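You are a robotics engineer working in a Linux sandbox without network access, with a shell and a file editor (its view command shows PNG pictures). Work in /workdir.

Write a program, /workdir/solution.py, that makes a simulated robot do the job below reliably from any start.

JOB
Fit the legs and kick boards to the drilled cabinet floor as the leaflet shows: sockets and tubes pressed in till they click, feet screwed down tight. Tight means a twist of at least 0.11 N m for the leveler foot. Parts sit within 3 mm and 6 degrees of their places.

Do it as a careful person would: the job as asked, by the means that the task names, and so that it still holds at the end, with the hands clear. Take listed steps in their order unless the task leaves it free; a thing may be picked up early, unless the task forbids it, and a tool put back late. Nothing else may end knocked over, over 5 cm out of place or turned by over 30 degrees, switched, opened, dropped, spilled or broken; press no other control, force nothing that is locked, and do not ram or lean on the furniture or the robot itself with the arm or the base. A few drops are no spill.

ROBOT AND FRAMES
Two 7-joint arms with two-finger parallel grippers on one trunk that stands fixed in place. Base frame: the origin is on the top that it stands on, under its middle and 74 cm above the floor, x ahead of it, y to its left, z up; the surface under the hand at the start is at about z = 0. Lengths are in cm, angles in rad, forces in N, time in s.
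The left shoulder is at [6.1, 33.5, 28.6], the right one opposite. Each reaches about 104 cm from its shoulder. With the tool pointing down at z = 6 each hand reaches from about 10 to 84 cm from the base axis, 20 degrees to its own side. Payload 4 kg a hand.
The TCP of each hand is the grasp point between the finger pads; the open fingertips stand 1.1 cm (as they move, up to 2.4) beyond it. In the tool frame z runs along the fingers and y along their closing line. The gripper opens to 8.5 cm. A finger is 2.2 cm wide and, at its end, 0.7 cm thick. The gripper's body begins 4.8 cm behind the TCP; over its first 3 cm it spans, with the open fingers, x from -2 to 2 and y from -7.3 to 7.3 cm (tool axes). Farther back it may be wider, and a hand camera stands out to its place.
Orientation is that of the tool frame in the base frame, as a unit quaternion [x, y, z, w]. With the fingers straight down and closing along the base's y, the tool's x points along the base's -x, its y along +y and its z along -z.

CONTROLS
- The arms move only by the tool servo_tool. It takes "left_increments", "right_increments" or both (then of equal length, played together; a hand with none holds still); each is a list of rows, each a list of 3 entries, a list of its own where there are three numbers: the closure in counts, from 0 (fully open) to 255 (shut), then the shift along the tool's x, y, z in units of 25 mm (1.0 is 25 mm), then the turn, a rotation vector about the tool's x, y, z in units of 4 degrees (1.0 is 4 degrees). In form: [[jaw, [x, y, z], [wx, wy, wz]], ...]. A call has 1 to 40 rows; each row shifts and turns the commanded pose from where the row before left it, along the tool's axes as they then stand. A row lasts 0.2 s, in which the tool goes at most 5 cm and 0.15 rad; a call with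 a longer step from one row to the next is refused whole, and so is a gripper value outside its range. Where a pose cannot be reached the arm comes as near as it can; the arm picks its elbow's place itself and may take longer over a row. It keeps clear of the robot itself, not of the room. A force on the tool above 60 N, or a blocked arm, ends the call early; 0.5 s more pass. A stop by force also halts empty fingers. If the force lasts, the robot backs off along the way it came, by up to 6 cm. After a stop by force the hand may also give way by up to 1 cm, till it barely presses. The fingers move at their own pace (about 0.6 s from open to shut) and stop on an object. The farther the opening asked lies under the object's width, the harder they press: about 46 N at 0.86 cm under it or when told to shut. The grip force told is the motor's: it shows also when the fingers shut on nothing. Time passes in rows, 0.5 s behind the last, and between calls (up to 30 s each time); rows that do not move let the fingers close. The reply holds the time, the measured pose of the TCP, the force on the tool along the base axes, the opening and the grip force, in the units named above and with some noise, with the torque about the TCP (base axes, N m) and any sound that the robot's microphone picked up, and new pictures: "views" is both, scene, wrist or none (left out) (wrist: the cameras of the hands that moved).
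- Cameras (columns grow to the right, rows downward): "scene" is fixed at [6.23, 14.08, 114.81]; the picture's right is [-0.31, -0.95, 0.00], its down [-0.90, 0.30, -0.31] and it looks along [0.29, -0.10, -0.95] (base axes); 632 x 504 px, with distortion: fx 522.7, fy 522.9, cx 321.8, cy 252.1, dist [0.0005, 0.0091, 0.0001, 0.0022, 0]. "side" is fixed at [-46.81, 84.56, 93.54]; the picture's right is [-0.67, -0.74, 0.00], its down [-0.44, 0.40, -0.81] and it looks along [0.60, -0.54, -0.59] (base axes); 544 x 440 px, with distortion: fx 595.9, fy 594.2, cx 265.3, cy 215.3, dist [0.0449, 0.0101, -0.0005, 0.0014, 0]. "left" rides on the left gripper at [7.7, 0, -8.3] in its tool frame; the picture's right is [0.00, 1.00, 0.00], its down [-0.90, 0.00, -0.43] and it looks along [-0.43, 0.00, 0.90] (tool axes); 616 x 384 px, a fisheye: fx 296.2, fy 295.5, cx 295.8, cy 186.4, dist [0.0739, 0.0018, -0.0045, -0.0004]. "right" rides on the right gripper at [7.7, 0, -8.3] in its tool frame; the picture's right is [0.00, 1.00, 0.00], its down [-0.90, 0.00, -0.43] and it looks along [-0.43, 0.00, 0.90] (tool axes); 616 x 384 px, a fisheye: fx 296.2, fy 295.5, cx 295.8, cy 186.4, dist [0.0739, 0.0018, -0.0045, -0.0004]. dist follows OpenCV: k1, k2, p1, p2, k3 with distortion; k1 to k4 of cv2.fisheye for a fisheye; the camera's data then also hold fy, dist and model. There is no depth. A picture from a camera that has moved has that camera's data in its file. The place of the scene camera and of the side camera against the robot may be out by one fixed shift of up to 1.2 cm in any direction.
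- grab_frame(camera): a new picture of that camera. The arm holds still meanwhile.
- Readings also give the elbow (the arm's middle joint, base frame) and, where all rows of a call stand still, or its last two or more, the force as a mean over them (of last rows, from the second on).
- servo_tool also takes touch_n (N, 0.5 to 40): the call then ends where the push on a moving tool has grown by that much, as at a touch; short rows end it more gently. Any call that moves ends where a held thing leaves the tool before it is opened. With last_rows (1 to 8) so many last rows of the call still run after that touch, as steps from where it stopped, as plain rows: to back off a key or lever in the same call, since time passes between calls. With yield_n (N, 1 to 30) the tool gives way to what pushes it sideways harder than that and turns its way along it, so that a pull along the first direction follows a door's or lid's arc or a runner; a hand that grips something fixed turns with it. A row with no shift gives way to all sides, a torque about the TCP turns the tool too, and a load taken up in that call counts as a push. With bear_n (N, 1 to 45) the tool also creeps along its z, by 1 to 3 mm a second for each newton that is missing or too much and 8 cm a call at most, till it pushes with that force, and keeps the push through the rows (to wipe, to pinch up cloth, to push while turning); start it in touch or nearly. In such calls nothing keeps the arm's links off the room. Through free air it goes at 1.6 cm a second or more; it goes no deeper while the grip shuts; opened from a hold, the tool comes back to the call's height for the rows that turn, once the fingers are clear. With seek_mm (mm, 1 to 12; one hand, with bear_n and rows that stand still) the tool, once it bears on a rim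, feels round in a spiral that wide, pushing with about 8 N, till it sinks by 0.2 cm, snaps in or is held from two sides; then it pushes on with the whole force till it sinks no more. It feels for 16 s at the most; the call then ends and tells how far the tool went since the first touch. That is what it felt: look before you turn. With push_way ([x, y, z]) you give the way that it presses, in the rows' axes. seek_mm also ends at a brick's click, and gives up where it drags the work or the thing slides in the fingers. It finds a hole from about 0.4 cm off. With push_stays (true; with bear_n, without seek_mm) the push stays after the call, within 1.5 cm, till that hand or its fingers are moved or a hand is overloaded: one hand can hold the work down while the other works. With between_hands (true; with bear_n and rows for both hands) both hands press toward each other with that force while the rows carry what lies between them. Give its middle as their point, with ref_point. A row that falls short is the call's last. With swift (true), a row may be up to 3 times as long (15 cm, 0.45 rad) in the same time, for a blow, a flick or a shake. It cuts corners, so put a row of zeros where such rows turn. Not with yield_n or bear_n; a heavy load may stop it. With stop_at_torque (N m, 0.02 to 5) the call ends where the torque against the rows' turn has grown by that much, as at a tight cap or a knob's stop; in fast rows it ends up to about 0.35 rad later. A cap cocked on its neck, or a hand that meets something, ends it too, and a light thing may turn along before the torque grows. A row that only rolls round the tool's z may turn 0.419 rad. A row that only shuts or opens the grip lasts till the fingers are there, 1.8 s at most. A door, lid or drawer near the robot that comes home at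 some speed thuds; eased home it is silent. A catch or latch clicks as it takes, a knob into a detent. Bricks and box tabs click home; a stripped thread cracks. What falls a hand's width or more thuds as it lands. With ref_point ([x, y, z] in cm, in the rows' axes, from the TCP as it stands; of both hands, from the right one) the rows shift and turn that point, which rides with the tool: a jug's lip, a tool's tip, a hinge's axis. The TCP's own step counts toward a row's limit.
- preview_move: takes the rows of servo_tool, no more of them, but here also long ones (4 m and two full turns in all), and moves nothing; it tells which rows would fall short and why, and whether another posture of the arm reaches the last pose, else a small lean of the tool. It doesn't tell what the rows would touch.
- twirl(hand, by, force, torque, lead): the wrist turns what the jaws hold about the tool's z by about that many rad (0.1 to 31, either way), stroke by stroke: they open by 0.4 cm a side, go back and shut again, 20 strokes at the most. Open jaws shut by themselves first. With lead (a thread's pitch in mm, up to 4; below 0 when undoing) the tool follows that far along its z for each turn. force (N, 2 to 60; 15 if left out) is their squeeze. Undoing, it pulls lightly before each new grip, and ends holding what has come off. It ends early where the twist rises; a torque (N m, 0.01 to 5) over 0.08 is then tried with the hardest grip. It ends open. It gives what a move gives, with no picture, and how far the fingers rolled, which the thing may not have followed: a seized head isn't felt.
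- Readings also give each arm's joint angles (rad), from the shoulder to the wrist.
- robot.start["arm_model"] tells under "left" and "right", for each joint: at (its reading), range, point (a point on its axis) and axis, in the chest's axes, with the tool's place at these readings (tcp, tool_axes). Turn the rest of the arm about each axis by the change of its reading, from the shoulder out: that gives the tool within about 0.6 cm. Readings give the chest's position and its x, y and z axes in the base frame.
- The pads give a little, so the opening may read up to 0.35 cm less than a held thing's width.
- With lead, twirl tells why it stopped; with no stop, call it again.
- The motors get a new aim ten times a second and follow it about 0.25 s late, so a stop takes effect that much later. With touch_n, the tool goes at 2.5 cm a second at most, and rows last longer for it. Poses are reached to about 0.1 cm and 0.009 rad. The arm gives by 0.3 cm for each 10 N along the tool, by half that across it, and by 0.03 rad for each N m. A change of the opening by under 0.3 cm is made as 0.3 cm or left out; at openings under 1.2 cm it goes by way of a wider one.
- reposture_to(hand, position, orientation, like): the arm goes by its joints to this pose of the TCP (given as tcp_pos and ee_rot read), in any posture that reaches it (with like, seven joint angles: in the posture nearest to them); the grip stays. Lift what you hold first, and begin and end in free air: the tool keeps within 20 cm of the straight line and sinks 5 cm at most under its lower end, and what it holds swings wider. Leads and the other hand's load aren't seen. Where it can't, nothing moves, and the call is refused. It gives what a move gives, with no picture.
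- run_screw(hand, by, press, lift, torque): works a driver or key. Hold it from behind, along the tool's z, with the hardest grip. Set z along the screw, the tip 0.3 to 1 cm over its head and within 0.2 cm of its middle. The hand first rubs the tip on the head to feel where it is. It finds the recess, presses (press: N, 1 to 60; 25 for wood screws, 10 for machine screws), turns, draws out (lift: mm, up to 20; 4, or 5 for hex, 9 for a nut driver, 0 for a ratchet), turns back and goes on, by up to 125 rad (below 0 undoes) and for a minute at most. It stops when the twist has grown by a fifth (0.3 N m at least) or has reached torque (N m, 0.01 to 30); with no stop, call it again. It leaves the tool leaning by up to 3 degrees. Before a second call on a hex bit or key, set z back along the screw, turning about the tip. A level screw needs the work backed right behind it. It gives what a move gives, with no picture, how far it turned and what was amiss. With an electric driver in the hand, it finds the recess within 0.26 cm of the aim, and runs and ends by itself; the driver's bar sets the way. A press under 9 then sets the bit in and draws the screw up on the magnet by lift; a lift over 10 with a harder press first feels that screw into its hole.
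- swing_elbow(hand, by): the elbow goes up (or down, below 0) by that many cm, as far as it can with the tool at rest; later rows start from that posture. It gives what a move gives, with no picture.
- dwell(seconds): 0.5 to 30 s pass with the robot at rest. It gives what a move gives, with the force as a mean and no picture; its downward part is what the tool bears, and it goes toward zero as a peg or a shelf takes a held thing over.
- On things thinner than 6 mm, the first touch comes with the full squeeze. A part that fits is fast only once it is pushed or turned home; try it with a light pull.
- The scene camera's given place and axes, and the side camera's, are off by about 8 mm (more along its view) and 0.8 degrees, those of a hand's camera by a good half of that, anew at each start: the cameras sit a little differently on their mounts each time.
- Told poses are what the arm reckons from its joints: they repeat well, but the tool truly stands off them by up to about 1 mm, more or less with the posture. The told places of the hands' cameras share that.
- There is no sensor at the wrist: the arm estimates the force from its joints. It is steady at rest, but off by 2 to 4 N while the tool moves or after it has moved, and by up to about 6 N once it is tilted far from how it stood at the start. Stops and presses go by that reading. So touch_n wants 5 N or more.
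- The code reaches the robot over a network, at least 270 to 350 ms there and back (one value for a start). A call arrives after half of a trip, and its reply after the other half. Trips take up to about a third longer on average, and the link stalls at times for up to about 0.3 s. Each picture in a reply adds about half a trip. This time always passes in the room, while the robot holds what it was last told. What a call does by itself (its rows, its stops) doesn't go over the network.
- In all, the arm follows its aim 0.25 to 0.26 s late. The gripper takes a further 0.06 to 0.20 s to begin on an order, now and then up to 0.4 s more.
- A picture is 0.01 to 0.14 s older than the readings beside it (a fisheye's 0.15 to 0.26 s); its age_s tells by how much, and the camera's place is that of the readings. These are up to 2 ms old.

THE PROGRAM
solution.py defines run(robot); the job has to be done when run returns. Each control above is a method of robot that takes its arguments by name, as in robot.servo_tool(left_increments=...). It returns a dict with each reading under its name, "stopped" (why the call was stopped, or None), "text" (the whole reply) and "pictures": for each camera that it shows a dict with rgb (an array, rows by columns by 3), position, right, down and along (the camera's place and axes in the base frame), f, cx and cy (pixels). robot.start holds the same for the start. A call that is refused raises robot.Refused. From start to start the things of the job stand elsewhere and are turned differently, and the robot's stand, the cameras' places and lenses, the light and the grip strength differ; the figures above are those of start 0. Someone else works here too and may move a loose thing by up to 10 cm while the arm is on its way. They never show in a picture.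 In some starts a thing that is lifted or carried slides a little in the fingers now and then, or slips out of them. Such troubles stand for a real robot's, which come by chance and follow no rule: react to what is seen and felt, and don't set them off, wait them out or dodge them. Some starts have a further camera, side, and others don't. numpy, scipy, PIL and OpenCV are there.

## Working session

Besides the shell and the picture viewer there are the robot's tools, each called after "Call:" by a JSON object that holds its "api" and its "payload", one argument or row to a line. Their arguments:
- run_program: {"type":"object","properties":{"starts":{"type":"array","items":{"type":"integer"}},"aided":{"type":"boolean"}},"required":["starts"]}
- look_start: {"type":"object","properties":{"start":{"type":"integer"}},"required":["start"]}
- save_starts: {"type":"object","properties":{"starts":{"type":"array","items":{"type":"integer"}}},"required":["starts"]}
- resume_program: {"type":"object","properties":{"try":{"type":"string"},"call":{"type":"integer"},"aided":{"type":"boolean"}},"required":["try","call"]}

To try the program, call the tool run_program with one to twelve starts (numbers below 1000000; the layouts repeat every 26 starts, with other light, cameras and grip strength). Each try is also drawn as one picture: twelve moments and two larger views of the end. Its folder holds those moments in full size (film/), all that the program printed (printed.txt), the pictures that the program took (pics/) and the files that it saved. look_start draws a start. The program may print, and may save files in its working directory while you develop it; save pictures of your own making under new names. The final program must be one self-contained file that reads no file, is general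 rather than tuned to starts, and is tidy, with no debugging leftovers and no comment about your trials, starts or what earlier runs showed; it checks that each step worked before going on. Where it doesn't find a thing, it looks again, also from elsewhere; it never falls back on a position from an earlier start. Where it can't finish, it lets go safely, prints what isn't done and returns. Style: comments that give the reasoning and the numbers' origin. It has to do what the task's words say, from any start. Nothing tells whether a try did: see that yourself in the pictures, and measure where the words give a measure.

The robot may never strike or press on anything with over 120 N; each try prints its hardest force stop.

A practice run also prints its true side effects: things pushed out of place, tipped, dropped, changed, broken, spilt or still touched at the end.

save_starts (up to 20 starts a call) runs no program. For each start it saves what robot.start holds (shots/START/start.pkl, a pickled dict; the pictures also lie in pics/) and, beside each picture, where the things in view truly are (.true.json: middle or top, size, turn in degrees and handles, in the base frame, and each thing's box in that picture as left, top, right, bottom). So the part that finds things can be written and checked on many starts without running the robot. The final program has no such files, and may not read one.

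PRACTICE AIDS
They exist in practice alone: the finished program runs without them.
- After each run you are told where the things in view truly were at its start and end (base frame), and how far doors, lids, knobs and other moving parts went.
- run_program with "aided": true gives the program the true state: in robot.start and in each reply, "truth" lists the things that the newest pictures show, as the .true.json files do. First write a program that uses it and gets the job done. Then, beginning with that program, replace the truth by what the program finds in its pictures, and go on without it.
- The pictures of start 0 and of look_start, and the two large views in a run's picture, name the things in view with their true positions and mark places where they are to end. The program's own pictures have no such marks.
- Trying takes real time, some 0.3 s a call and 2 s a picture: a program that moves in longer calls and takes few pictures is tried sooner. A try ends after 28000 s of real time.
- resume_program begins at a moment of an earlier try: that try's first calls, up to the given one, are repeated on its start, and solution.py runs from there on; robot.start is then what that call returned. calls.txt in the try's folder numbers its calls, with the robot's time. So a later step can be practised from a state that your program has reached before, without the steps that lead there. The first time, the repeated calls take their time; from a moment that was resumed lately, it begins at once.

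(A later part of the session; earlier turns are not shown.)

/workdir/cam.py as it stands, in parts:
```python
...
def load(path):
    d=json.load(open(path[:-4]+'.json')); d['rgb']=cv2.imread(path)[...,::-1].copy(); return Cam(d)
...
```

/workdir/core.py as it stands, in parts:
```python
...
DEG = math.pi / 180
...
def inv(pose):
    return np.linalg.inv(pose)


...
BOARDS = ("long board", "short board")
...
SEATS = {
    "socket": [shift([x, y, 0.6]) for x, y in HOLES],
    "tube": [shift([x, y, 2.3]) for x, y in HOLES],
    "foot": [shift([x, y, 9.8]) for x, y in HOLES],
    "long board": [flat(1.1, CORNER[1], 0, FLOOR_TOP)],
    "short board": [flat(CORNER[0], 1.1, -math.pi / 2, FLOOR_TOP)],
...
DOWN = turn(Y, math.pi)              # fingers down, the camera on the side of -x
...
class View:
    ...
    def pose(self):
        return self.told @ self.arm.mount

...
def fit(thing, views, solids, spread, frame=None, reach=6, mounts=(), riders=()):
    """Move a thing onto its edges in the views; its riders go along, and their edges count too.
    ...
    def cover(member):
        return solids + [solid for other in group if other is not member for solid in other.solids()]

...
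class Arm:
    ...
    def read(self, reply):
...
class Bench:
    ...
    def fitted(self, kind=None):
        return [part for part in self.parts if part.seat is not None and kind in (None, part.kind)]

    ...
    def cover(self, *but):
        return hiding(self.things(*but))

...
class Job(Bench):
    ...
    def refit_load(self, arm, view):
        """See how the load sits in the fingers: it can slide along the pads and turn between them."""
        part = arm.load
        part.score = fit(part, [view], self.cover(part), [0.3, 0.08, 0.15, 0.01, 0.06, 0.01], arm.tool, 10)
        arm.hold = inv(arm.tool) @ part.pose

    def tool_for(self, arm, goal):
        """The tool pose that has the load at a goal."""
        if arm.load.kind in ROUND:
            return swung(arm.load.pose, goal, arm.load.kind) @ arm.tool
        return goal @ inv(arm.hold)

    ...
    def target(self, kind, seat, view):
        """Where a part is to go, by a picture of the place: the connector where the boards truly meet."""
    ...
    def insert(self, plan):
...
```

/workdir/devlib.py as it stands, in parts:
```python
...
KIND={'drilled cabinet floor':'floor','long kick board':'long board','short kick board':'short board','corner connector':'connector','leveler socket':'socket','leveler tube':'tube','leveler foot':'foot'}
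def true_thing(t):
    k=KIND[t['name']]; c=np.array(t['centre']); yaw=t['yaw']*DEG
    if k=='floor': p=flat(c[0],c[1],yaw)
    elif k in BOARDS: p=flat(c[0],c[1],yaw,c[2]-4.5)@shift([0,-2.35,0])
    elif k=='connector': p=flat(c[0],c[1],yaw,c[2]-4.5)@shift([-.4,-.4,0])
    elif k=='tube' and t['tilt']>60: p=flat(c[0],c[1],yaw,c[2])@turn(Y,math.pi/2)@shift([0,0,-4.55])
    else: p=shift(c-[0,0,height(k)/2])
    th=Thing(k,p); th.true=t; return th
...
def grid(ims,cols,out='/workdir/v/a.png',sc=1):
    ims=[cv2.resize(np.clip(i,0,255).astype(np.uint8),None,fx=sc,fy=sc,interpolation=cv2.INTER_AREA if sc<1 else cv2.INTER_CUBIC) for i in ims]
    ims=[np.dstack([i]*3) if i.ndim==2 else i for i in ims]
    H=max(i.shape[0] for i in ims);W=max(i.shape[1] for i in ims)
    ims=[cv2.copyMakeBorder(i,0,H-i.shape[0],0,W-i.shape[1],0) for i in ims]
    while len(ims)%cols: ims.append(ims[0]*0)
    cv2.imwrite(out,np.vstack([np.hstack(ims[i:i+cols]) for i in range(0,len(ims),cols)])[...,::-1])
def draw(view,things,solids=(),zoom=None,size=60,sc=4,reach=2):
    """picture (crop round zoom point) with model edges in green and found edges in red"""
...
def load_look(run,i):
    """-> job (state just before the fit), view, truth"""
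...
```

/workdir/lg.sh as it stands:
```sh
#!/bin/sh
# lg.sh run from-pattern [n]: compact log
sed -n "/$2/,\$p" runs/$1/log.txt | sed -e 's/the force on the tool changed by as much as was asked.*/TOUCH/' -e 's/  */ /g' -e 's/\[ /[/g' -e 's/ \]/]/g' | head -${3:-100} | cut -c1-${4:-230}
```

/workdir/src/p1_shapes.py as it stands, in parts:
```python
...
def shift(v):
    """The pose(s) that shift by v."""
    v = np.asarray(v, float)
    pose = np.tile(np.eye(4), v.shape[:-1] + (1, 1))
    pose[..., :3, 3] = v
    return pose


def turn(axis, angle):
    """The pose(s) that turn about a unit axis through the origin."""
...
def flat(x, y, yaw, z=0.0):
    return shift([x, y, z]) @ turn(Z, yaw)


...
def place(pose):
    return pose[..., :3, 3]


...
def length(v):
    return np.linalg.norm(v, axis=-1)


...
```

```bash
cd /workdir && ls runs/013_start7 | head -30 | tr '\n' ' '; echo; cat devlib.py; ./lg.sh 013_start7 'checkpoint 239' 45 200
```

```text
calls.txt film film.png log.txt look000.pkl look000.png look001.pkl look001.png look002.pkl look002.png look003.pkl look003.png look004.pkl look004.png look005.pkl look005.png look006.pkl look006.png look007.pkl look007.png look008.pkl look008.png look009.pkl look009.png look010.pkl look010.png look011.pkl look011.png look012.pkl look012.png 
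# development only: fake robot start + logging wrapper
import pickle, numpy as np
class FakeRobot:
    class Refused(Exception): pass
    def __init__(s,i): s.start=pickle.load(open(f'/workdir/shots/{i}/start.pkl','rb'))
import glob, math
import core
from core import *
KIND={'drilled cabinet floor':'floor','long kick board':'long board','short kick board':'short board','corner connector':'connector','leveler socket':'socket','leveler tube':'tube','leveler foot':'foot'}
def true_thing(t):
    k=KIND[t['name']]; c=np.array(t['centre']); yaw=t['yaw']*DEG
    if k=='floor': p=flat(c[0],c[1],yaw)
    elif k in BOARDS: p=flat(c[0],c[1],yaw,c[2]-4.5)@shift([0,-2.35,0])
    elif k=='connector': p=flat(c[0],c[1],yaw,c[2]-4.5)@shift([-.4,-.4,0])
    elif k=='tube' and t['tilt']>60: p=flat(c[0],c[1],yaw,c[2])@turn(Y,math.pi/2)@shift([0,0,-4.55])
    else: p=shift(c-[0,0,height(k)/2])
    th=Thing(k,p); th.true=t; return th
class Stub:
    class Refused(Exception): pass
def surveys(): return sorted(glob.glob('/workdir/runs/*/survey.pkl'),key=lambda f:int(f.split('start')[1].split('/')[0]))
def load_survey(f):
    if isinstance(f,int): f=glob.glob(f'/workdir/runs/*_start{f}/survey.pkl')[0]
    D=pickle.load(open(f,'rb')); r=Stub(); r.start=D['start']
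    arms={s:Arm(r,s) for s in ('left','right')}; views=[]
    for d in D['data']:
        for s,a in arms.items(): a.q,a.tool,a.width=d['q'][s],d['tool'][s],d['width'][s]
        v=View(d['picture'],arms[d['side']],arms.values()); v.tag=d['tag']; views.append(v)
    tr=[]
    for t in D['truth']:
        if t['name'] in KIND and not any(u.true['name']==t['name'] and length(np.subtract(u.true['centre'],t['centre']))<1 for u in tr): tr.append(true_thing(t))
    return arms,views,tr
def grid(ims,cols,out='/workdir/v/a.png',sc=1):
    ims=[cv2.resize(np.clip(i,0,255).astype(np.uint8),None,fx=sc,fy=sc,interpolation=cv2.INTER_AREA if sc<1 else cv2.INTER_CUBIC) for i in ims]
    ims=[np.dstack([i]*3) if i.ndim==2 else i for i in ims]
    H=max(i.shape[0] for i in ims);W=max(i.shape[1] for i in ims)
    ims=[cv2.copyMakeBorder(i,0,H-i.shape[0],0,W-i.shape[1],0) for i in ims]
    while len(ims)%cols: ims.append(ims[0]*0)
    cv2.imwrite(out,np.vstack([np.hstack(ims[i:i+cols]) for i in range(0,len(ims),cols)])[...,::-1])
def draw(view,things,solids=(),zoom=None,size=60,sc=4,reach=2):
    """picture (crop round zoom point) with model edges in green and found edges in red"""
    im=view.rgb
    if zoom is not None:
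        c=view.pixels(np.asarray(zoom,float)); x0,y0=int(c[0])-size,int(c[1])-size
        im=cv2.warpAffine(im,np.float32([[sc,0,-(x0-.5)*sc-.5],[0,sc,-(y0-.5)*sc-.5]]),(2*size*sc,2*size*sc),flags=cv2.INTER_CUBIC)
    else: x0=y0=0; im=cv2.resize(im,None,fx=sc,fy=sc,interpolation=cv2.INTER_CUBIC)
    im=np.ascontiguousarray(255*(np.clip(im,0,255)/255)**0.7).astype(np.uint8)
    for t in things:
        f=edges(t,view,list(solids),reach)
        for p,m,s in zip(view.pixels(f.points),f.miss,f.strength):
            u=(p-[x0,y0]+.5)*sc-.5
            cv2.circle(im,(int(round(u[0])),int(round(u[1]))),1,(0,255,0) if s>.3 and abs(m)<.8 else (255,255,0) if s>.3 else (255,0,0),-1)
    return im
def calibrated(f):
    arms,views,tr=load_survey(f)
    T=[t for t in tr if t.kind=='floor'][0]; fl=Thing('floor',T.pose)
    for r in (14,5): fit(fl,views,[],[2,2,0,0,0,.1],reach=r,mounts=list(arms.values()))
    return arms,views,tr,fl
np.set_printoptions(precision=2,suppress=True,linewidth=170)
def load_look(run,i):
    """-> job (state just before the fit), view, truth"""
    import os
    d=glob.glob(f'/workdir/runs/{run}*')[0] if not os.path.isdir(f'/workdir/runs/{run}') else f'/workdir/runs/{run}'
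    L=pickle.load(open(f'{d}/look{i:03d}.pkl','rb')); job=pickle.loads(L['state'])
    for p in job.things():
        for k,v in vars(Thing('tube',None)).items():
            if not hasattr(p,k): setattr(p,k,v if k!='home' else p.seat is not None)
    for p in job.parts:
        if p.seat is not None: p.seat=min(SEATS[p.kind],key=lambda s:length(place(s)-place(p.seat)))
    pic=dict(L['picture'],rgb=cv2.imread(f'{d}/look{i:03d}.png')[...,::-1])
    arm=[a for a in job.arms if a.side==L['side']][0]
    return job,View(pic,arm,job.arms),L['truth']
def nearest(job,xy,kind=None): return min([p for p in job.parts if kind in (None,p.kind)],key=lambda p:length(p.middle()[:2]-xy))
== checkpoint 239 connector t 515.8 cpu 2
> step connector
 > choose connector
 plan left cost 0.8 grip 0.0 [43.48 12.28 4.5] -> [15.48 -18.21 8.79] seat z [0. 0. -1.] [-0. 0. -1.] open 5.2 4.0
 > fetch 
 #240 518s L servo1 at [15.6 -5.8 17.23] off [0.05 0.05 0.03] [-0.1 -0.1 -0.5] F [0.7 1.3 -0.2] T [-0.12 -0.03 0.16] w 5.23 q 
 #241 524s L repos at [43.73 12.76 16.58] off [0.01 0.02 0.04] [-0.1 -0.2 0.] F [1. -0.7 -1.] T [0.13 0.11 0.04] w 5.23 q [0.5 0.4 0. 1.8 -0. 0.9 -0.8] 
 #242 look 3 left
 part connector [43.69 12.65 4.49] tilt 0.0 sc 0.69 ERR [-0.01 -0.15 -0.01] ttilt 0 dyaw -0.4 moved [-0.06 -0.13 -0.01]
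 #243 526s L servo3 at [43.7 12.63 13.04] off [-0.01 0.02 0.07] [-0.1 -0.2 0.1] F [0. -0.1 0.2] T [0.1 -0.07 0.08] w 5.23 q 
 #244 529s L servo7 {'touch_n': 8} at [43.72 12.62 9.57] off [-0.03 0.03 0.04] [-0.1 -0.2 -0.] F [0.3 0.7 0.2] T [-0.1 0.01 0.32] w 5.23 q 
 #245 531s L servo1 at [43.73 12.62 9.62] off [-0.04 0.03 -0.01] [-0.1 -0.2 -0.] F [0.3 0.8 0.4] T [-0.05 -0.01 0.3] w 2.57 q 
 #246 532s L servo4 at [43.68 12.62 16.69] off [0.01 0.03 -0.08] [0. -0.1 -0.] F [2.2 0.4 -0.7] T [0.1 0.29 0.22] w 2.57 q 
 > insert 
 #247 536s L repos at [31.25 6.96 28.71] off [0. 0.01 -0.01] [-0.2 -0.2 -0.1] F [1.9 2.4 -2.2] T [-0.09 0.1 0.1] w 2.57 q [1.1 0.4 0.2 1.5 0.2 1.6 -0.9] 
 #248 538s L repos at [15.84 -17.9 22.49] off [0.05 0.06 0.03] [0.2 0. 0.2] F [0.6 1.1 -0.7] T [-0.03 0.06 0.09] w 2.57 q [1.4 0.6 0. 1.4 -0. 1.2 -1.3] 
 #249 look 4 left
 load connector [15.8 -17.93 17.34] tilt 1.2 sc 0.67 ERR [-0.1 -0.13 -0.06] ttilt 1 dyaw -0.6 change [-0.08 0.11 0.02] [0.9 0.6 -0.]
 floor 0.66 floor [29.05 -7.13 0.96] tilt 0.1 sc 0.00 ERR [0.05 -0.03 0.06] ttilt 0 dyaw -0.4 change [-0.1 -0.01 -0.07] [-0.09 -0.04 -0.]
 target [-13.35 -11.41 1.8] long board [29.96 -16.26 6.34] tilt 0.1 sc 0.50 ERR [0.06 -0.06 0.04] ttilt 0 dyaw -0.5 short board [18.05 -5.73 6.36] tilt 0.1 sc 0.52 ERR [0.05 -0.03 0.06] ttilt 0 dyaw -
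 #250 540s L servo2 at [15.91 -17.74 20.96] off [0.04 0.01 0.02] [-0.2 -0. 0.1] F [0.3 2.6 0.7] T [-0.14 0.03 0.25] w 2.57 q 
 #251 543s L servo10 {'touch_n': 6} at [15.93 -17.75 20.38] off [0.02 0.02 -0.9] [-0.2 -0. 0.2] F [0.3 1.8 0.8] T [-0.14 -0.1 0.09] w 2.57 q stopped in row 8 (left hand): TOUCH
 #252 544s L servo1 at [15.94 -17.76 21.07] off [-0.01 0.01 0.01] [0. -0. 0.] F [0.9 1. -0.7] T [-0.09 0.04 0.17] w 2.57 q 
 #253 look 5 left
 load connector [15.78 -17.87 15.89] tilt 0.5 sc 0.66 ERR [-0.12 -0.07 -0.11] ttilt 1 dyaw -0.5 change [-0.06 0.04 0.03] [0.1 0.1 -0.1]
 floor 0.66 floor [29.03 -7.17 0.94] tilt 0.1 sc 0.00 ERR [0.03 -0.07 0.04] ttilt 0 dyaw -0.4 change [-0.02 -0.03 -0.02] [-0.03 -0.02 -0.01]
 target [-13.33 -11.43 1.8] long board [29.95 -16.31 6.33] tilt 0.1 sc 0.50 ERR [0.05 -0.11 0.03] ttilt 0 dyaw -0.6 short board [18.04 -5.75 6.33] tilt 0.1 sc 0.52 ERR [0.04 -0.05 0.03] ttilt 0 dyaw -
 #254 545s L servo1 at [15.94 -17.74 21.] off [0.05 0. -0.01] [0.1 -0.1 0.1] F [0.8 0.9 -0.7] T [-0.1 -0.03 0.11] w 2.57 q 
 #255 548s L servo10 {'touch_n': 6} at [16.01 -17.78 20.38] off [-0.02 0.04 -0.89] [0.1 -0.1 0.1] F [1. 1. 0.] T [-0.03 0.03 0.18] w 2.57 q stopped in row 8 (left hand): TOUCH
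 #256 549s L servo1 at [16.04 -17.73 21.12] off [-0.03 -0.05 -0.04] [-0. 0. 0.] F [1.5 1.5 -1.5] T [0.01 0.11 0.08] w 2.57 q 
 #257 look 6 left
 load connector [15.81 -17.89 15.92] tilt 0.0 sc 0.65 ERR [-0.09 -0.09 -0.08] ttilt 1 dyaw -0.4 change [-0.06 0.02 0.02] [-0. 0. -0.1]
 floor 0.66 floor [29.02 -7.15 0.95] tilt 0.1 sc 0.00 ERR [0.02 -0.05 0.05] ttilt 0 dyaw -0.4 change [-0.01 0.02 0.01] [0.02 -0.02 -0.01]
 target [-13.32 -11.49 1.8] long board [29.92 -16.3 6.33] tilt 0.1 sc 0.50 ERR [0.02 -0.1 0.03] ttilt 0 dyaw -0.4 short board [18.03 -5.73 6.33] tilt 0.1 sc 0.52 ERR [0.03 -0.03 0.03] ttilt 0 dyaw -0.
 #258 552s L servo1 at [16.15 -17.78 21.12] off [0.04 0.01 -0.11] [0.1 -0.1 -0.] F [1.2 1.9 -1.7] T [-0.19 0.14 0.2] w 2.57 q 
 #259 554s L servo10 {'touch_n': 6} at [16.16 -17.8 20.37] off [0.03 0.03 -0.86] [0.1 -0.1 -0.] F [0.7 2. 0.3] T [-0.09 0.01 0.21] w 2.57 q stopped in row 8 (left hand): TOUCH
 #260 556s L servo1 at [16.15 -17.7 20.95] off [0.01 -0.1 0.12] [-0. 0. 0.] F [1.1 2.5 -1.] T [-0.28 0. 0.14] w 2.57 q 
 #261 look 7 left
 load connector [15.93 -17.87 15.76] tilt 0.3 sc 0.65 ERR [-0.17 -0.07 -0.14] ttilt 1 dyaw -0.3 change [-0.02 0.01 -0.01] [-0. 0.3 -0.1]
 floor 0.66 floor [29.02 -7.14 0.96] tilt 0.1 sc 0.00 ERR [0.02 -0.04 0.06] ttilt 0 dyaw -0.4 change [0. 0.01 0.01] [-0.03 0.02 0.04]
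 target [-13.35 -11.48 1.8] long board [29.94 -16.28 6.34] tilt 0.1 sc 0.50 ERR [0.04 -0.08 0.04] ttilt 0 dyaw -0.4 short board [18.03 -5.74 6.34] tilt 0.1 sc 0.52 ERR [0.03 -0.04 0.04] ttilt 0 dyaw -
 #262 558s L servo1 at [15.96 -17.56 20.99] off [0.01 -0.05 0.03] [0.1 0.2 -0.1] F [1.1 2.1 -0.3] T [-0.13 0.09 0.19] w 2.57 q 
 #263 560s L servo11 {'touch_n': 6} at [15.96 -17.58 20.37] off [0.01 -0.03 -0.85] [0.1 0.2 -0.1] F [-0.4 2.5 1.3] T [-0.18 -0.1 0.19] w 2.57 q stopped in row 8 (left hand): TOUCH
 #264 561s L servo1 at [15.95 -17.55 21.13] off [0.01 -0.03 -0.06] [-0. 0. 0.] F [-0.1 1.5 0.2] T [-0.05 -0.03 0.28] w 2.57 q 
 #265 look 8 left
```

```bash
cd /workdir && cat > /tmp/c1.py <<'E'
from devlib import *
ims=[]
for i in (5,16):
    job,v,T=load_look('013_start7',i)
    arm=v.arm
    job.refit_load(arm,v); p=job.target('connector',SEATS['connector'][0],v)
    c=arm.load
    ims.append(draw(v,[c]+[b for b in job.fitted() if b.kind in BOARDS],job.cover(c,*job.fitted()),zoom=place(c.pose@shift([.4,.4,5.5])),size=75,sc=6))
    ims.append(draw(v,[],[],zoom=place(c.pose@shift([.4,.4,5.5])),size=75,sc=6))
    print(arm.hold, arm.tool)
grid(ims[:2],2)
E
cp /tmp/c1.py dev/c1.py; python3 - <<'E'
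import sys; sys.path.insert(0,'/workdir')
exec(open('/tmp/c1.py').read())
E
```

```text
[[ 1.   -0.   -0.02 -0.42]
 [-0.   -1.    0.02  0.38]
 [-0.02 -0.02 -1.    9.7 ]
 [ 0.    0.    0.    1.  ]] [[  1.    -0.03  -0.01  15.94]
 [ -0.03  -1.    -0.01 -17.76]
 [ -0.01   0.01  -1.    21.07]
 [  0.     0.     0.     1.  ]]
[[ 1.   -0.01 -0.02 -0.45]
 [-0.01 -1.    0.02  0.4 ]
 [-0.02 -0.02 -1.    9.75]
 [ 0.    0.    0.    1.  ]] [[  1.    -0.03  -0.02  16.19]
 [ -0.03  -1.    -0.02 -17.45]
 [ -0.02   0.02  -1.    21.13]
 [  0.     0.     0.     1.  ]]
```

View /workdir/v/a.png

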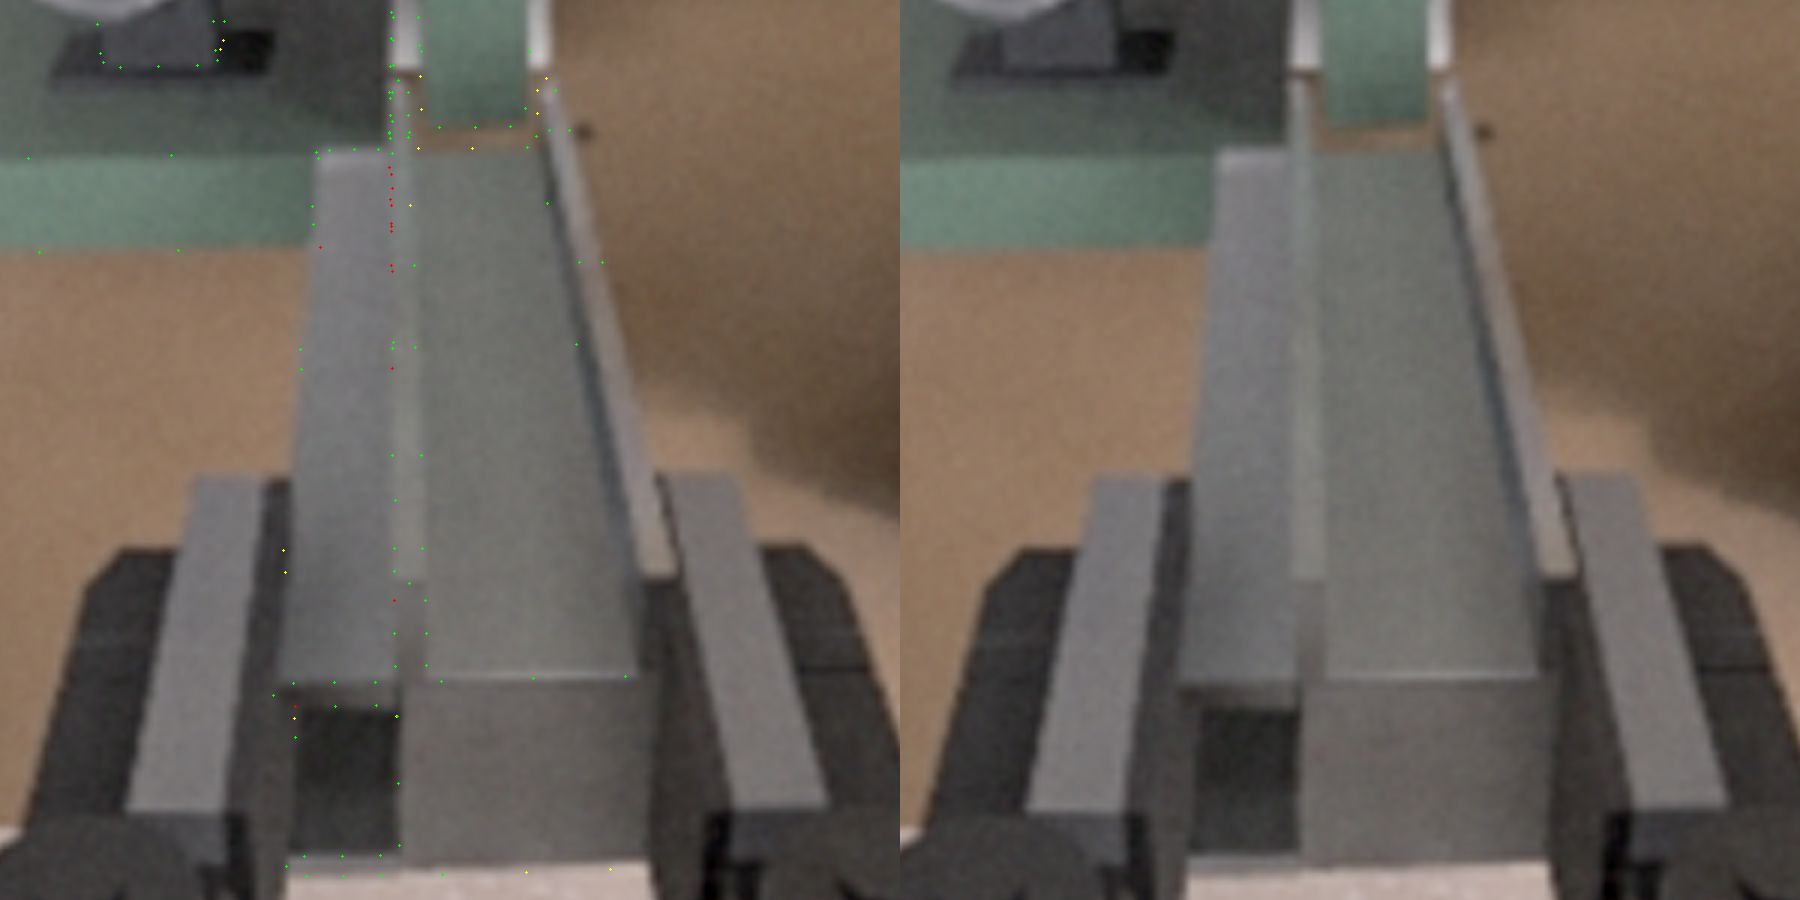

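```bash
cd /workdir && ./lg.sh 013_start7 'checkpoint 239' 140 400 | grep -E "touch_n|^ target|^ load|bear|checkpoint" | sed -e "s/{'touch_n': [0-9]*}//" -e 's/ T \[[^]]*\]//' -e 's/tilt 0.1 sc 0.5[0-9]//g' -e 's/ttilt 0//g' | cut -c1-210 | tail -42
```

```text
 #251 543s L servo10  at [15.93 -17.75 20.38] off [0.02 0.02 -0.9] [-0.2 -0. 0.2] F [0.3 1.8 0.8] w 2.57 q stopped in row 8 (left hand): TOUCH
 load connector [15.78 -17.87 15.89] tilt 0.5 sc 0.66 ERR [-0.12 -0.07 -0.11] ttilt 1 dyaw -0.5 change [-0.06 0.04 0.03] [0.1 0.1 -0.1]
 target [-13.33 -11.43 1.8] long board [29.95 -16.31 6.33]  ERR [0.05 -0.11 0.03]  dyaw -0.6 short board [18.04 -5.75 6.33]  ERR [0.04 -0.05 0.03]  dyaw -0.3
 #255 548s L servo10  at [16.01 -17.78 20.38] off [-0.02 0.04 -0.89] [0.1 -0.1 0.1] F [1. 1. 0.] w 2.57 q stopped in row 8 (left hand): TOUCH
 load connector [15.81 -17.89 15.92] tilt 0.0 sc 0.65 ERR [-0.09 -0.09 -0.08] ttilt 1 dyaw -0.4 change [-0.06 0.02 0.02] [-0. 0. -0.1]
 target [-13.32 -11.49 1.8] long board [29.92 -16.3 6.33]  ERR [0.02 -0.1 0.03]  dyaw -0.4 short board [18.03 -5.73 6.33]  ERR [0.03 -0.03 0.03]  dyaw -0.2
 #259 554s L servo10  at [16.16 -17.8 20.37] off [0.03 0.03 -0.86] [0.1 -0.1 -0.] F [0.7 2. 0.3] w 2.57 q stopped in row 8 (left hand): TOUCH
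 load connector [15.93 -17.87 15.76] tilt 0.3 sc 0.65 ERR [-0.17 -0.07 -0.14] ttilt 1 dyaw -0.3 change [-0.02 0.01 -0.01] [-0. 0.3 -0.1]
 target [-13.35 -11.48 1.8] long board [29.94 -16.28 6.34]  ERR [0.04 -0.08 0.04]  dyaw -0.4 short board [18.03 -5.74 6.34]  ERR [0.03 -0.04 0.04]  dyaw -0.3
 #263 560s L servo11  at [15.96 -17.58 20.37] off [0.01 -0.03 -0.85] [0.1 0.2 -0.1] F [-0.4 2.5 1.3] w 2.57 q stopped in row 8 (left hand): TOUCH
 load connector [15.73 -17.73 15.93] tilt 0.2 sc 0.67 ERR [-0.17 -0.13 -0.07] ttilt 1 dyaw -0.2 change [0.01 -0.01 0.01] [-0.1 -0.1 -0.]
 target [-13.34 -11.58 1.8] long board [29.91 -16.31 6.33]  ERR [0.01 -0.11 0.03]  dyaw -0.1 short board [18.03 -5.73 6.34] tilt 0.2 sc 0.52 ERR [0.03 -0.03 0.04]  dyaw -0.3
 #267 566s L servo10  at [15.92 -17.99 20.41] off [0.02 0.01 -0.9] [0.3 0.1 -0.2] F [1.1 2.5 0.8] w 2.57 q stopped in row 8 (left hand): TOUCH
 load connector [15.71 -18.13 15.91] tilt 0.2 sc 0.60 ERR [-0.19 -0.13 -0.09] ttilt 1 dyaw -0.2 change [0.03 0.01 0.01] [0. -0.1 -0.]
 target [-13.35 -11.48 1.8] long board [29.94 -16.29 6.33]  ERR [0.04 -0.09 0.03]  dyaw -0.5 short board [18.02 -5.74 6.33]  ERR [0.02 -0.04 0.03]  dyaw -0.3
 #271 571s L servo10  at [16.04 -17.62 20.39] off [0.03 0.03 -0.86] [-0.2 -0.2 0.1] F [1.1 1.4 2.] w 2.57 q stopped in row 8 (left hand): TOUCH
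 load connector [15.83 -17.7 15.89] tilt 0.3 sc 0.68 ERR [-0.17 -0.1 -0.11] ttilt 1 dyaw -0.6 change [-0.06 0. 0.01] [-0. -0. 0.]
 target [-13.34 -11.54 1.8] long board [29.93 -16.33 6.32]  ERR [0.03 -0.13 0.02]  dyaw -0.4 short board [18.03 -5.73 6.32]  ERR [0.03 -0.03 0.02]  dyaw -0.3
 #275 576s L servo10  at [15.93 -17.76 20.34] off [-0.02 -0.02 -0.81] [-0.1 -0.2 0.1] F [2. 0.6 1.9] w 2.57 q stopped in row 8 (left hand): TOUCH
 load connector [15.71 -17.89 15.92] tilt 0.3 sc 0.62 ERR [-0.09 -0.09 -0.18] ttilt 1 dyaw -0.5 change [0.03 -0.01 -0.01] [0.1 0.4 -0.1]
 target [-13.34 -11.5 1.8] long board [29.96 -16.32 6.31]  ERR [0.06 -0.12 0.01]  dyaw -0.5 short board [18.04 -5.73 6.3]  ERR [0.04 -0.03 0.]  dyaw -0.3
 #279 582s L servo10  at [16.09 -17.9 20.39] off [0.04 0.02 -0.88] [-0.2 0.1 0.1] F [2.1 0.4 0.2] w 2.57 q stopped in row 9 (left hand): TOUCH
 load connector [15.82 -18.02 15.9] tilt 0.2 sc 0.64 ERR [-0.18 -0.12 -0.2] ttilt 1 dyaw -0.5 change [-0.03 -0. -0.02] [-0.1 -0.2 0.]
 target [-13.37 -11.47 1.8] long board [29.94 -16.31 6.31]  ERR [0.04 -0.11 0.01]  dyaw -0.7 short board [18.01 -5.71 6.31]  ERR [0.01 -0.01 0.01]  dyaw -0.4
 #283 587s L servo10  at [16.34 -17.67 20.4] off [-0.03 -0.03 -0.91] [0.4 0.2 -0.4] F [1.8 1. 1.] w 2.57 q stopped in row 8 (left hand): TOUCH
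 load connector [16.14 -17.87 15.89] tilt 0.4 sc 0.65 ERR [-0.16 -0.07 -0.11] ttilt 1 dyaw -0.1 change [0.07 -0.02 0.03] [-0.1 -0.3 0.]
 target [-13.35 -11.47 1.8] long board [29.95 -16.36 6.32] tilt 0.0 sc 0.50 ERR [0.05 -0.16 0.02]  dyaw -0.6 short board [18.03 -5.78 6.33] tilt 0.2 sc 0.52 ERR [0.03 -0.08 0.03]  dyaw -0.4
 #287 592s L servo10  at [15.82 -17.58 20.38] off [0.01 0.06 -0.85] [0.1 0.2 0.1] F [1.1 0.6 -0.9] w 2.57 q stopped in row 9 (left hand): TOUCH
 load connector [15.62 -17.71 15.86] tilt 0.4 sc 0.67 ERR [-0.18 -0.11 -0.14] ttilt 1 dyaw -0.6 change [-0.05 0.02 -0.] [0. 0.2 0.]
 target [-13.33 -11.51 1.8] long board [29.92 -16.37 6.33]  ERR [0.02 -0.17 0.03]  dyaw -0.6 short board [18.03 -5.75 6.33]  ERR [0.03 -0.05 0.03]  dyaw -0.3
 #291 598s L servo10  at [15.88 -18.03 20.39] off [0.01 -0.01 -0.85] [-0.3 -0.2 0.2] F [0.3 0.4 1.9] w 2.57 q stopped in row 8 (left hand): TOUCH
 load connector [15.63 -18.16 15.91] tilt 0.2 sc 0.61 ERR [-0.17 -0.06 -0.09] ttilt 1 dyaw -0.6 change [0. -0.01 -0.01] [-0. 0.1 -0.]
 target [-13.35 -11.46 1.8] long board [29.95 -16.33 6.34]  ERR [0.05 -0.13 0.04]  dyaw -0.7 short board [18.03 -5.73 6.33]  ERR [0.03 -0.03 0.03]  dyaw -0.3
 #295 603s L servo10  at [16.19 -17.48 20.39] off [-0. 0.03 -0.85] [0.3 -0.2 -0.3] F [0.6 0.7 2.1] w 2.57 q stopped in row 9 (left hand): TOUCH
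 load connector [15.95 -17.62 15.9] tilt 0.4 sc 0.67 ERR [-0.15 -0.12 -0.1] ttilt 1 dyaw -0.2 change [0.03 -0.01 0.03] [0. -0.2 0.1]
 target [-13.34 -11.55 1.8] long board [29.93 -16.36 6.31]  ERR [0.03 -0.16 0.01]  dyaw -0.4 short board [18.04 -5.72 6.31]  ERR [0.04 -0.02 0.01]  dyaw -0.3
 #299 609s L servo11  at [15.69 -17.82 19.46] off [0.03 -0.01 0.08] [-0.2 0.3 0.2] F [1.5 -0.5 0.] w 2.57 q 
 #300 613s L servo15  at [15.74 -17.77 13.93] off [-0.02 -0.06 0.01] [-0.2 0.3 0.2] F [1.5 1.7 -1.2] w 2.57 q 
== checkpoint 303 foot t 615.7 cpu 6
 #310 633s R servo7  at [55.04 -57.26 3.69] off [0.04 -0.01 -0.02] [-0.1 -0.3 -0.1] F [-1.8 -0.9 0.] w 7.44 q 
 load foot [38.15 -14.99 15.17] tilt 2.9 sc 0.56 ERR [-0.25 -0.19 -0.13] ttilt 1 change [-0.32 0.04 0.02] [-0.1 2.5 -0.]
 #316 644s R servo10  at [38.34 -14.83 14.84] off [0.14 -0.01 -0.58] [0.1 -0.2 -0.1] F [-2. -0.9 0.5] w 4.68 q stopped in row 8 (right hand): TOUCH
```

```bash
cd /workdir && cat > /tmp/c2.py <<'E'
import sys; sys.path.insert(0,'/workdir')
from devlib import *
job0,v0,T=load_look('013_start7',4)
h0=v0.arm.hold.copy(); print('hold at pick',place(h0),Rotation.from_matrix((h0@inv(DOWN@turn(Z,math.pi)))[:3,:3]).as_rotvec()/DEG)
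print('mount',place(v0.arm.mount),Rotation.from_matrix(v0.arm.mount[:3,:3]).as_rotvec()/DEG)
for spread in ([0.3, 0.08, 0.15, 0.01, 0.06, 0.01],[0.3,0.08,0.01,0.01,0.06,0.01],[0.3,0.08,0.01,0.002,0.002,0.01]):
  print(spread)
  for i in range(4,17,2):
    job,v,T=load_look('013_start7',i)
    arm=v.arm; c=arm.load; arm.hold=h0; c.pose=arm.tool@h0
    s=fit(c,[v],job.cover(c),spread,arm.tool,10); arm.hold=inv(arm.tool)@c.pose
    p=job.target('connector',SEATS['connector'][0],v)
    tool=job.tool_for(arm,p)
    d=arm.hold@inv(h0)
    print(i,'%.2f'%s,'hold',place(arm.hold),Rotation.from_matrix(d[:3,:3]).as_rotvec()/DEG,'tool',place(tool),'target',place(p))
E
python3 /tmp/c2.py
```

```text
hold at pick [-0.4   0.4   9.63] [-0.    0.21 -0.  ]
mount [-0.12  0.08 -0.17] [-0.23 -0.14  0.34]
[0.3, 0.08, 0.15, 0.01, 0.06, 0.01]
4 0.67 hold [-0.38  0.36  9.66] [ 0.92  0.58 -0.02] tool [ 15.95 -17.73  11.48] target [ 15.42 -18.21   1.83]
6 0.63 hold [-0.46  0.42  9.66] [ 0.7   0.48 -0.05] tool [ 15.99 -17.8   11.46] target [ 15.41 -18.3    1.81]
8 0.64 hold [-0.42  0.42  9.65] [ 0.62  0.64 -0.08] tool [ 15.95 -17.89  11.45] target [ 15.39 -18.38   1.81]
10 0.65 hold [-0.47  0.44  9.66] [ 0.68  0.5  -0.03] tool [ 15.99 -17.81  11.46] target [ 15.39 -18.34   1.81]
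12 0.63 hold [-0.46  0.42  9.64] [ 0.72  0.59 -0.1 ] tool [ 15.95 -17.72  11.43] target [ 15.35 -18.24   1.8 ]
14 0.67 hold [-0.44  0.43  9.66] [ 0.68  0.52 -0.09] tool [ 15.98 -17.81  11.47] target [ 15.4  -18.33   1.83]
16 0.66 hold [-0.44  0.4   9.69] [ 0.76  0.48 -0.1 ] tool [ 15.97 -17.84  11.49] target [ 15.41 -18.35   1.81]
[0.3, 0.08, 0.01, 0.01, 0.06, 0.01]
4 0.67 hold [-0.37  0.36  9.64] [ 0.92  0.47 -0.07] tool [ 15.92 -17.73  11.46] target [ 15.42 -18.21   1.83]
6 0.62 hold [-0.46  0.42  9.64] [ 0.62  0.39 -0.01] tool [ 15.97 -17.81  11.44] target [ 15.41 -18.3    1.81]
8 0.64 hold [-0.41  0.42  9.64] [ 0.56  0.6  -0.06] tool [ 15.94 -17.91  11.44] target [ 15.39 -18.39   1.81]
10 0.65 hold [-0.46  0.44  9.64] [0.63 0.43 0.02] tool [ 15.96 -17.82  11.43] target [ 15.39 -18.34   1.81]
12 0.63 hold [-0.46  0.43  9.64] [ 0.71  0.59 -0.09] tool [ 15.95 -17.72  11.43] target [ 15.35 -18.24   1.8 ]
14 0.67 hold [-0.44  0.43  9.64] [ 0.67  0.47 -0.07] tool [ 15.96 -17.81  11.45] target [ 15.4  -18.33   1.83]
16 0.65 hold [-0.42  0.4   9.64] [ 0.73  0.32 -0.03] tool [ 15.92 -17.85  11.43] target [ 15.41 -18.35   1.81]
[0.3, 0.08, 0.01, 0.002, 0.002, 0.01]
4 0.55 hold [-0.45  0.52  9.63] [-0.02  0.01 -0.09] tool [ 15.92 -17.73  11.46] target [ 15.42 -18.21   1.83]
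6 0.54 hold [-0.51  0.45  9.63] [ 0.02  0.02 -0.01] tool [ 15.96 -17.89  11.44] target [ 15.41 -18.3    1.81]
8 0.56 hold [-0.5   0.44  9.63] [ 0.02  0.02 -0.03] tool [ 15.93 -17.98  11.44] target [ 15.39 -18.38   1.81]
10 0.55 hold [-0.53  0.44  9.63] [-0.    0.02 -0.  ] tool [ 15.96 -17.92  11.43] target [ 15.39 -18.34   1.81]
12 0.55 hold [-0.55  0.47  9.63] [ 0.01  0.01 -0.05] tool [ 15.94 -17.8   11.43] target [ 15.35 -18.24   1.8 ]
14 0.59 hold [-0.5   0.46  9.63] [ 0.01  0.02 -0.04] tool [ 15.95 -17.89  11.46] target [ 15.4  -18.33   1.83]
16 0.61 hold [-0.46  0.45  9.63] [0.02 0.02 0.01] tool [ 15.91 -17.93  11.43] target [ 15.41 -18.35   1.81]
```

```bash
cd /workdir && cat > /tmp/c3.py <<'E'
import sys; sys.path.insert(0,'/workdir')
from devlib import *
ims=[]
for i in (0,1,2,5,17):
    job,v,T=load_look('013_start7',i)
    print(i,v.arm.side,place(v.arm.tool))
job,v,T=load_look('013_start7',17)
fl=[t for t in T if t['name'].startswith('drilled')][0]; F=flat(*fl['centre'][:2],fl['yaw']*DEG)
for t in T:
    if t['name'] in KIND and length(np.subtract(t['centre'],fl['centre']))<22:
        th=true_thing(t); print(t['name'],place(inv(F)@th.pose),t['yaw']-fl['yaw'],t['size'])
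job,v,T=load_look('013_start7',5)
b=[b for b in job.fitted() if b.kind=='short board'][0]
l=[b for b in job.fitted() if b.kind=='long board'][0]
job,v2,T=load_look('013_start7',0)
ims=[draw(v,[],[],zoom=place(b.pose@shift([8.6,3.9,6])),size=55,sc=7),draw(v2,[],[],zoom=place(b.pose@shift([-6.4,3.9,8])),size=55,sc=7)]
grid(ims,2)
E
python3 /tmp/c3.py
```

```text
0 left [37.58 22.51 14.86]
1 left [15.68 -5.71 16.56]
2 left [15.6  -5.81 17.25]
5 left [ 15.94 -17.76  21.07]
17 left [ 15.71 -17.75  20.98]
drilled cabinet floor [0. 0. 0.] 0.0 [30.0, 26.0, 1.8]
long kick board [  1.06 -11.43   1.8 ] 0.0 [27.2, 5.9, 9.0]
short kick board [-13.37   1.21   1.8 ] -90.0 [23.2, 5.9, 9.0]
corner connector [-13.64 -11.3    1.8 ] -4.0 [2.6, 2.6, 9.0]
leveler socket [-9.57 -7.37  0.6 ] -87.0 [5.6, 5.6, 4.2]
leveler socket [ 9.43 -7.54  0.6 ] -76.0 [5.6, 5.6, 4.2]
leveler socket [-9.43  7.54  0.6 ] -31.0 [5.6, 5.6, 4.2]
leveler socket [9.57 7.47 0.6 ] -30.0 [5.6, 5.6, 4.2]
leveler tube [ 9.43 -7.54  2.35] -61.0 [2.8, 2.8, 9.1]
leveler tube [-9.57 -7.37  2.35] 83.0 [2.8, 2.8, 9.1]
leveler tube [-12.59   4.26   6.9 ] 46.0 [2.8, 2.8, 9.1]
leveler tube [9.57 7.47 2.35] -87.0 [2.8, 2.8, 9.1]
```

View /workdir/v/a.png

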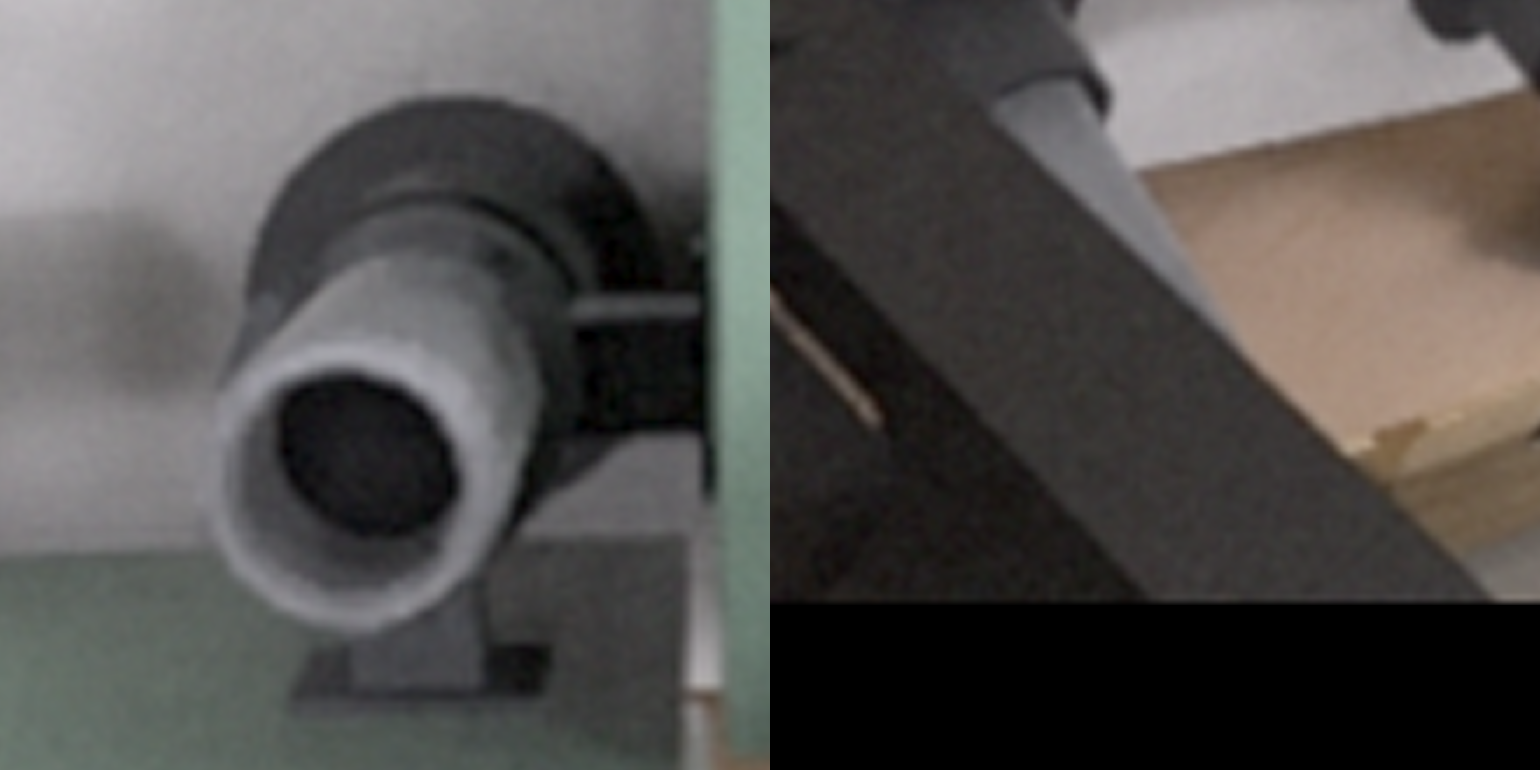

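```bash
cd /workdir && cat > /tmp/c4.py <<'E'
import sys; sys.path.insert(0,'/workdir')
from devlib import *
import os
for run in sorted(glob.glob('runs/012_*'))+['runs/013_start7']:
    n=len(glob.glob(run+'/look*.pkl'))
    seen={}
    for i in range(n):
        L=pickle.load(open(f'{run}/look{i:03d}.pkl','rb'))
        for t in L['truth']:
            if t['name']=='leveler tube' and abs(t['centre'][2]-6.9)<.15: seen[tuple(np.round(np.array(t['centre'][:2])/4))]=(t['centre'],t['tilt'])
    print(run,list(seen.values()))
E
python3 /tmp/c4.py; grep -E "ends|checkpoint.*tube|plan|part tube|load tube" runs/012_start7/log.txt | sed -n 5,40p | cut -c1-190
```

```text
runs/012_start0 [([33.2, -7.4, 6.9], 0), ([33.9, 11.6, 6.9], 0)]
runs/012_start10 [([29.6, -3.8, 6.9], 0), ([44.6, -5.0, 6.9], 180), ([46.1, 13.9, 6.9], 0), ([31.2, 15.2, 6.9], 0)]
runs/012_start13 [([30.5, -17.2, 6.9], 0), ([30.8, 1.8, 6.9], 0), ([45.5, -17.4, 6.9], 0), ([45.8, 1.6, 6.9], 0)]
runs/012_start2 [([46.7, 15.1, 6.9], 0), ([27.1, 0.8, 6.9], 0), ([46.1, 0.1, 6.9], 0), ([27.7, 15.8, 6.9], 0)]
runs/012_start7 [([38.4, 0.0, 6.9], 0), ([19.4, -15.0, 6.9], 0), ([19.3, 0.1, 6.9], 177), ([38.4, -15.0, 6.9], 0)]
runs/012_start9 [([41.5, 13.3, 6.9], 0), ([23.1, 29.1, 6.9], 0), ([26.7, 10.5, 6.9], 0), ([37.9, 32.0, 6.9], 0)]
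runs/013_start7 [([38.4, -15.1, 6.9], 0), ([19.4, -14.4, 6.9], 0), ([19.9, 0.6, 6.9], 180), ([38.9, -0.1, 6.9], 0)]
== checkpoint 97 tube t 226.7 cpu 21
  > check_ends tube
    ends True 0.022239715 [ 0.7  -0.71  0.01]
    part tube [ 16.88 -28.05   1.45] tilt 89.3 sc 0.56 ERR [-0.02  0.05  0.05] ttilt 90 moved [-0.05  0.05 -0.  ]
  > check_ends tube
    ends True 1.3129811 [0.56 0.83 0.02]
    part tube [ 18.84 -36.15   1.42] tilt 89.0 sc 0.47 ERR [-0.06 -0.15  0.02] ttilt 90 moved [-0.07 -0.16 -0.01]
    plan right cost 0.4 grip 0.0 [ 50.38 -37.56   4.59] -> [38.67 -0.02  6.95] seat z [ 0.01  0.01 -1.  ] [ 0.  0. -1.] open 5.4 4.199999999999999
    ends True 1.978215 [-0.01 -0.01  1.  ]
    part tube [ 50.37 -37.65   4.6 ] tilt 0.8 sc 0.65 ERR [-0.03 -0.15 -0.  ] ttilt 0 moved [-0.02 -0.09  0.01]
    load tube [38.67 -0.09 11.59] tilt 0.5 sc 0.73 ERR [-0.03 -0.19  0.09] ttilt 1 change [-0.    0.1  -0.08] [ 0.3 -0.6  0. ]
== checkpoint 118 tube t 266.2 cpu 23
    plan right cost 2.0 grip 0.5 [ 20.41 -41.71   4.57] -> [ 19.26 -14.41   6.79] seat z [-0.64 -0.29 -0.71] [-0.69 -0.16 -0.71] open 5.4 4.199999999999999
    ends True None [-0.  0.  1.]
    part tube [ 20.22 -41.88   4.6 ] tilt 0.1 sc 0.70 ERR [-0.18 -0.18 -0.  ] ttilt 0 moved [-0.19 -0.16  0.03]
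    load tube [ 19.37 -14.38  11.43] tilt 2.1 sc 0.48 ERR [-0.03 -0.08  0.23] ttilt 1 change [-0.11  0.05 -0.16] [-0.1  1.7  0.1]
== checkpoint 136 tube t 297.5 cpu 24
    plan right cost 3.7 grip 0.5 [ 16.88 -28.05   1.45] -> [19.78  0.53  6.99] seat z [-0.49  0.5  -0.72] [-0.51 -0.49 -0.71] open 5.4 4.199999999999999
    ends True None [ 0.69 -0.72  0.01]
    part tube [ 17.05 -28.2    1.46] tilt 89.4 sc 0.62 ERR [ 0.15 -0.1   0.06] ttilt 90 moved [ 0.17 -0.15  0.01]
    load tube [19.9   0.64 11.49] tilt 1.9 sc 0.70 ERR [0.2  0.04 0.19] ttilt 179 change [ 0.05  0.04 -0.07] [-0.1  1.8  0.1]
== checkpoint 156 tube t 341.1 cpu 24
    plan left cost 5.4 grip 2.3 [ 18.84 -36.15   1.42] -> [35.   14.    4.55] STAGE z [-0.39 -0.57 -0.72] [ 0.18  0.68 -0.71] open 5.4 4.199999999999999
    ends True None [0.56 0.83 0.01]
    part tube [ 18.91 -35.86   1.43] tilt 89.6 sc 0.62 ERR [0.01 0.14 0.03] ttilt 90 moved [0.08 0.29 0.  ]
    load tube [35.07 14.03  8.48] tilt 0.4 sc 0.65 ERR [-0.03  0.03  0.08] ttilt 1 change [0.08 0.02 0.01] [ 0.3 -0.1 -0.3]
== checkpoint 174 tube t 384.9 cpu 28
    plan left cost 0.8 grip 0.0 [35.05 14.03  4.67] -> [ 38.4  -14.9    7.05] seat z [-0.  0. -1.] [ 0. -0. -1.] open 5.4 4.199999999999999
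    ends True 1.4629527 [-0. -0.  1.]
    part tube [35.1  14.    4.67] tilt 0.3 sc 0.64 ERR [0.   0.   0.07] ttilt 0 moved [ 0.05 -0.02  0.01]
    load tube [ 38.38 -15.    11.55] tilt 0.2 sc 0.73 ERR [-0.02 -0.1   0.15] ttilt 0 change [ 0.06  0.06 -0.09] [ 0.1 -0.1  0. ]
    plan left cost 2.4 grip 0.0 [30.64 38.98  4.51] -> [ 29.72 -18.53   6.36] seat z [-0.  0. -1.] [ 0.  0. -1.] open 3.8 2.5999999999999996
    plan left cost 1.2 grip 0.0 [43.48 12.28  4.5 ] -> [ 15.31 -18.22   6.37] seat z [ 0.  0. -1.] [ 0.  0. -1.] open 5.2 4.0
    plan left cost 1.6 grip 0.0 [37.6  22.48  4.52] -> [15.66 -5.82  6.47] seat z [-0. -0. -1.] [ 0. -0. -1.] open 3.8 2.5999999999999996
```

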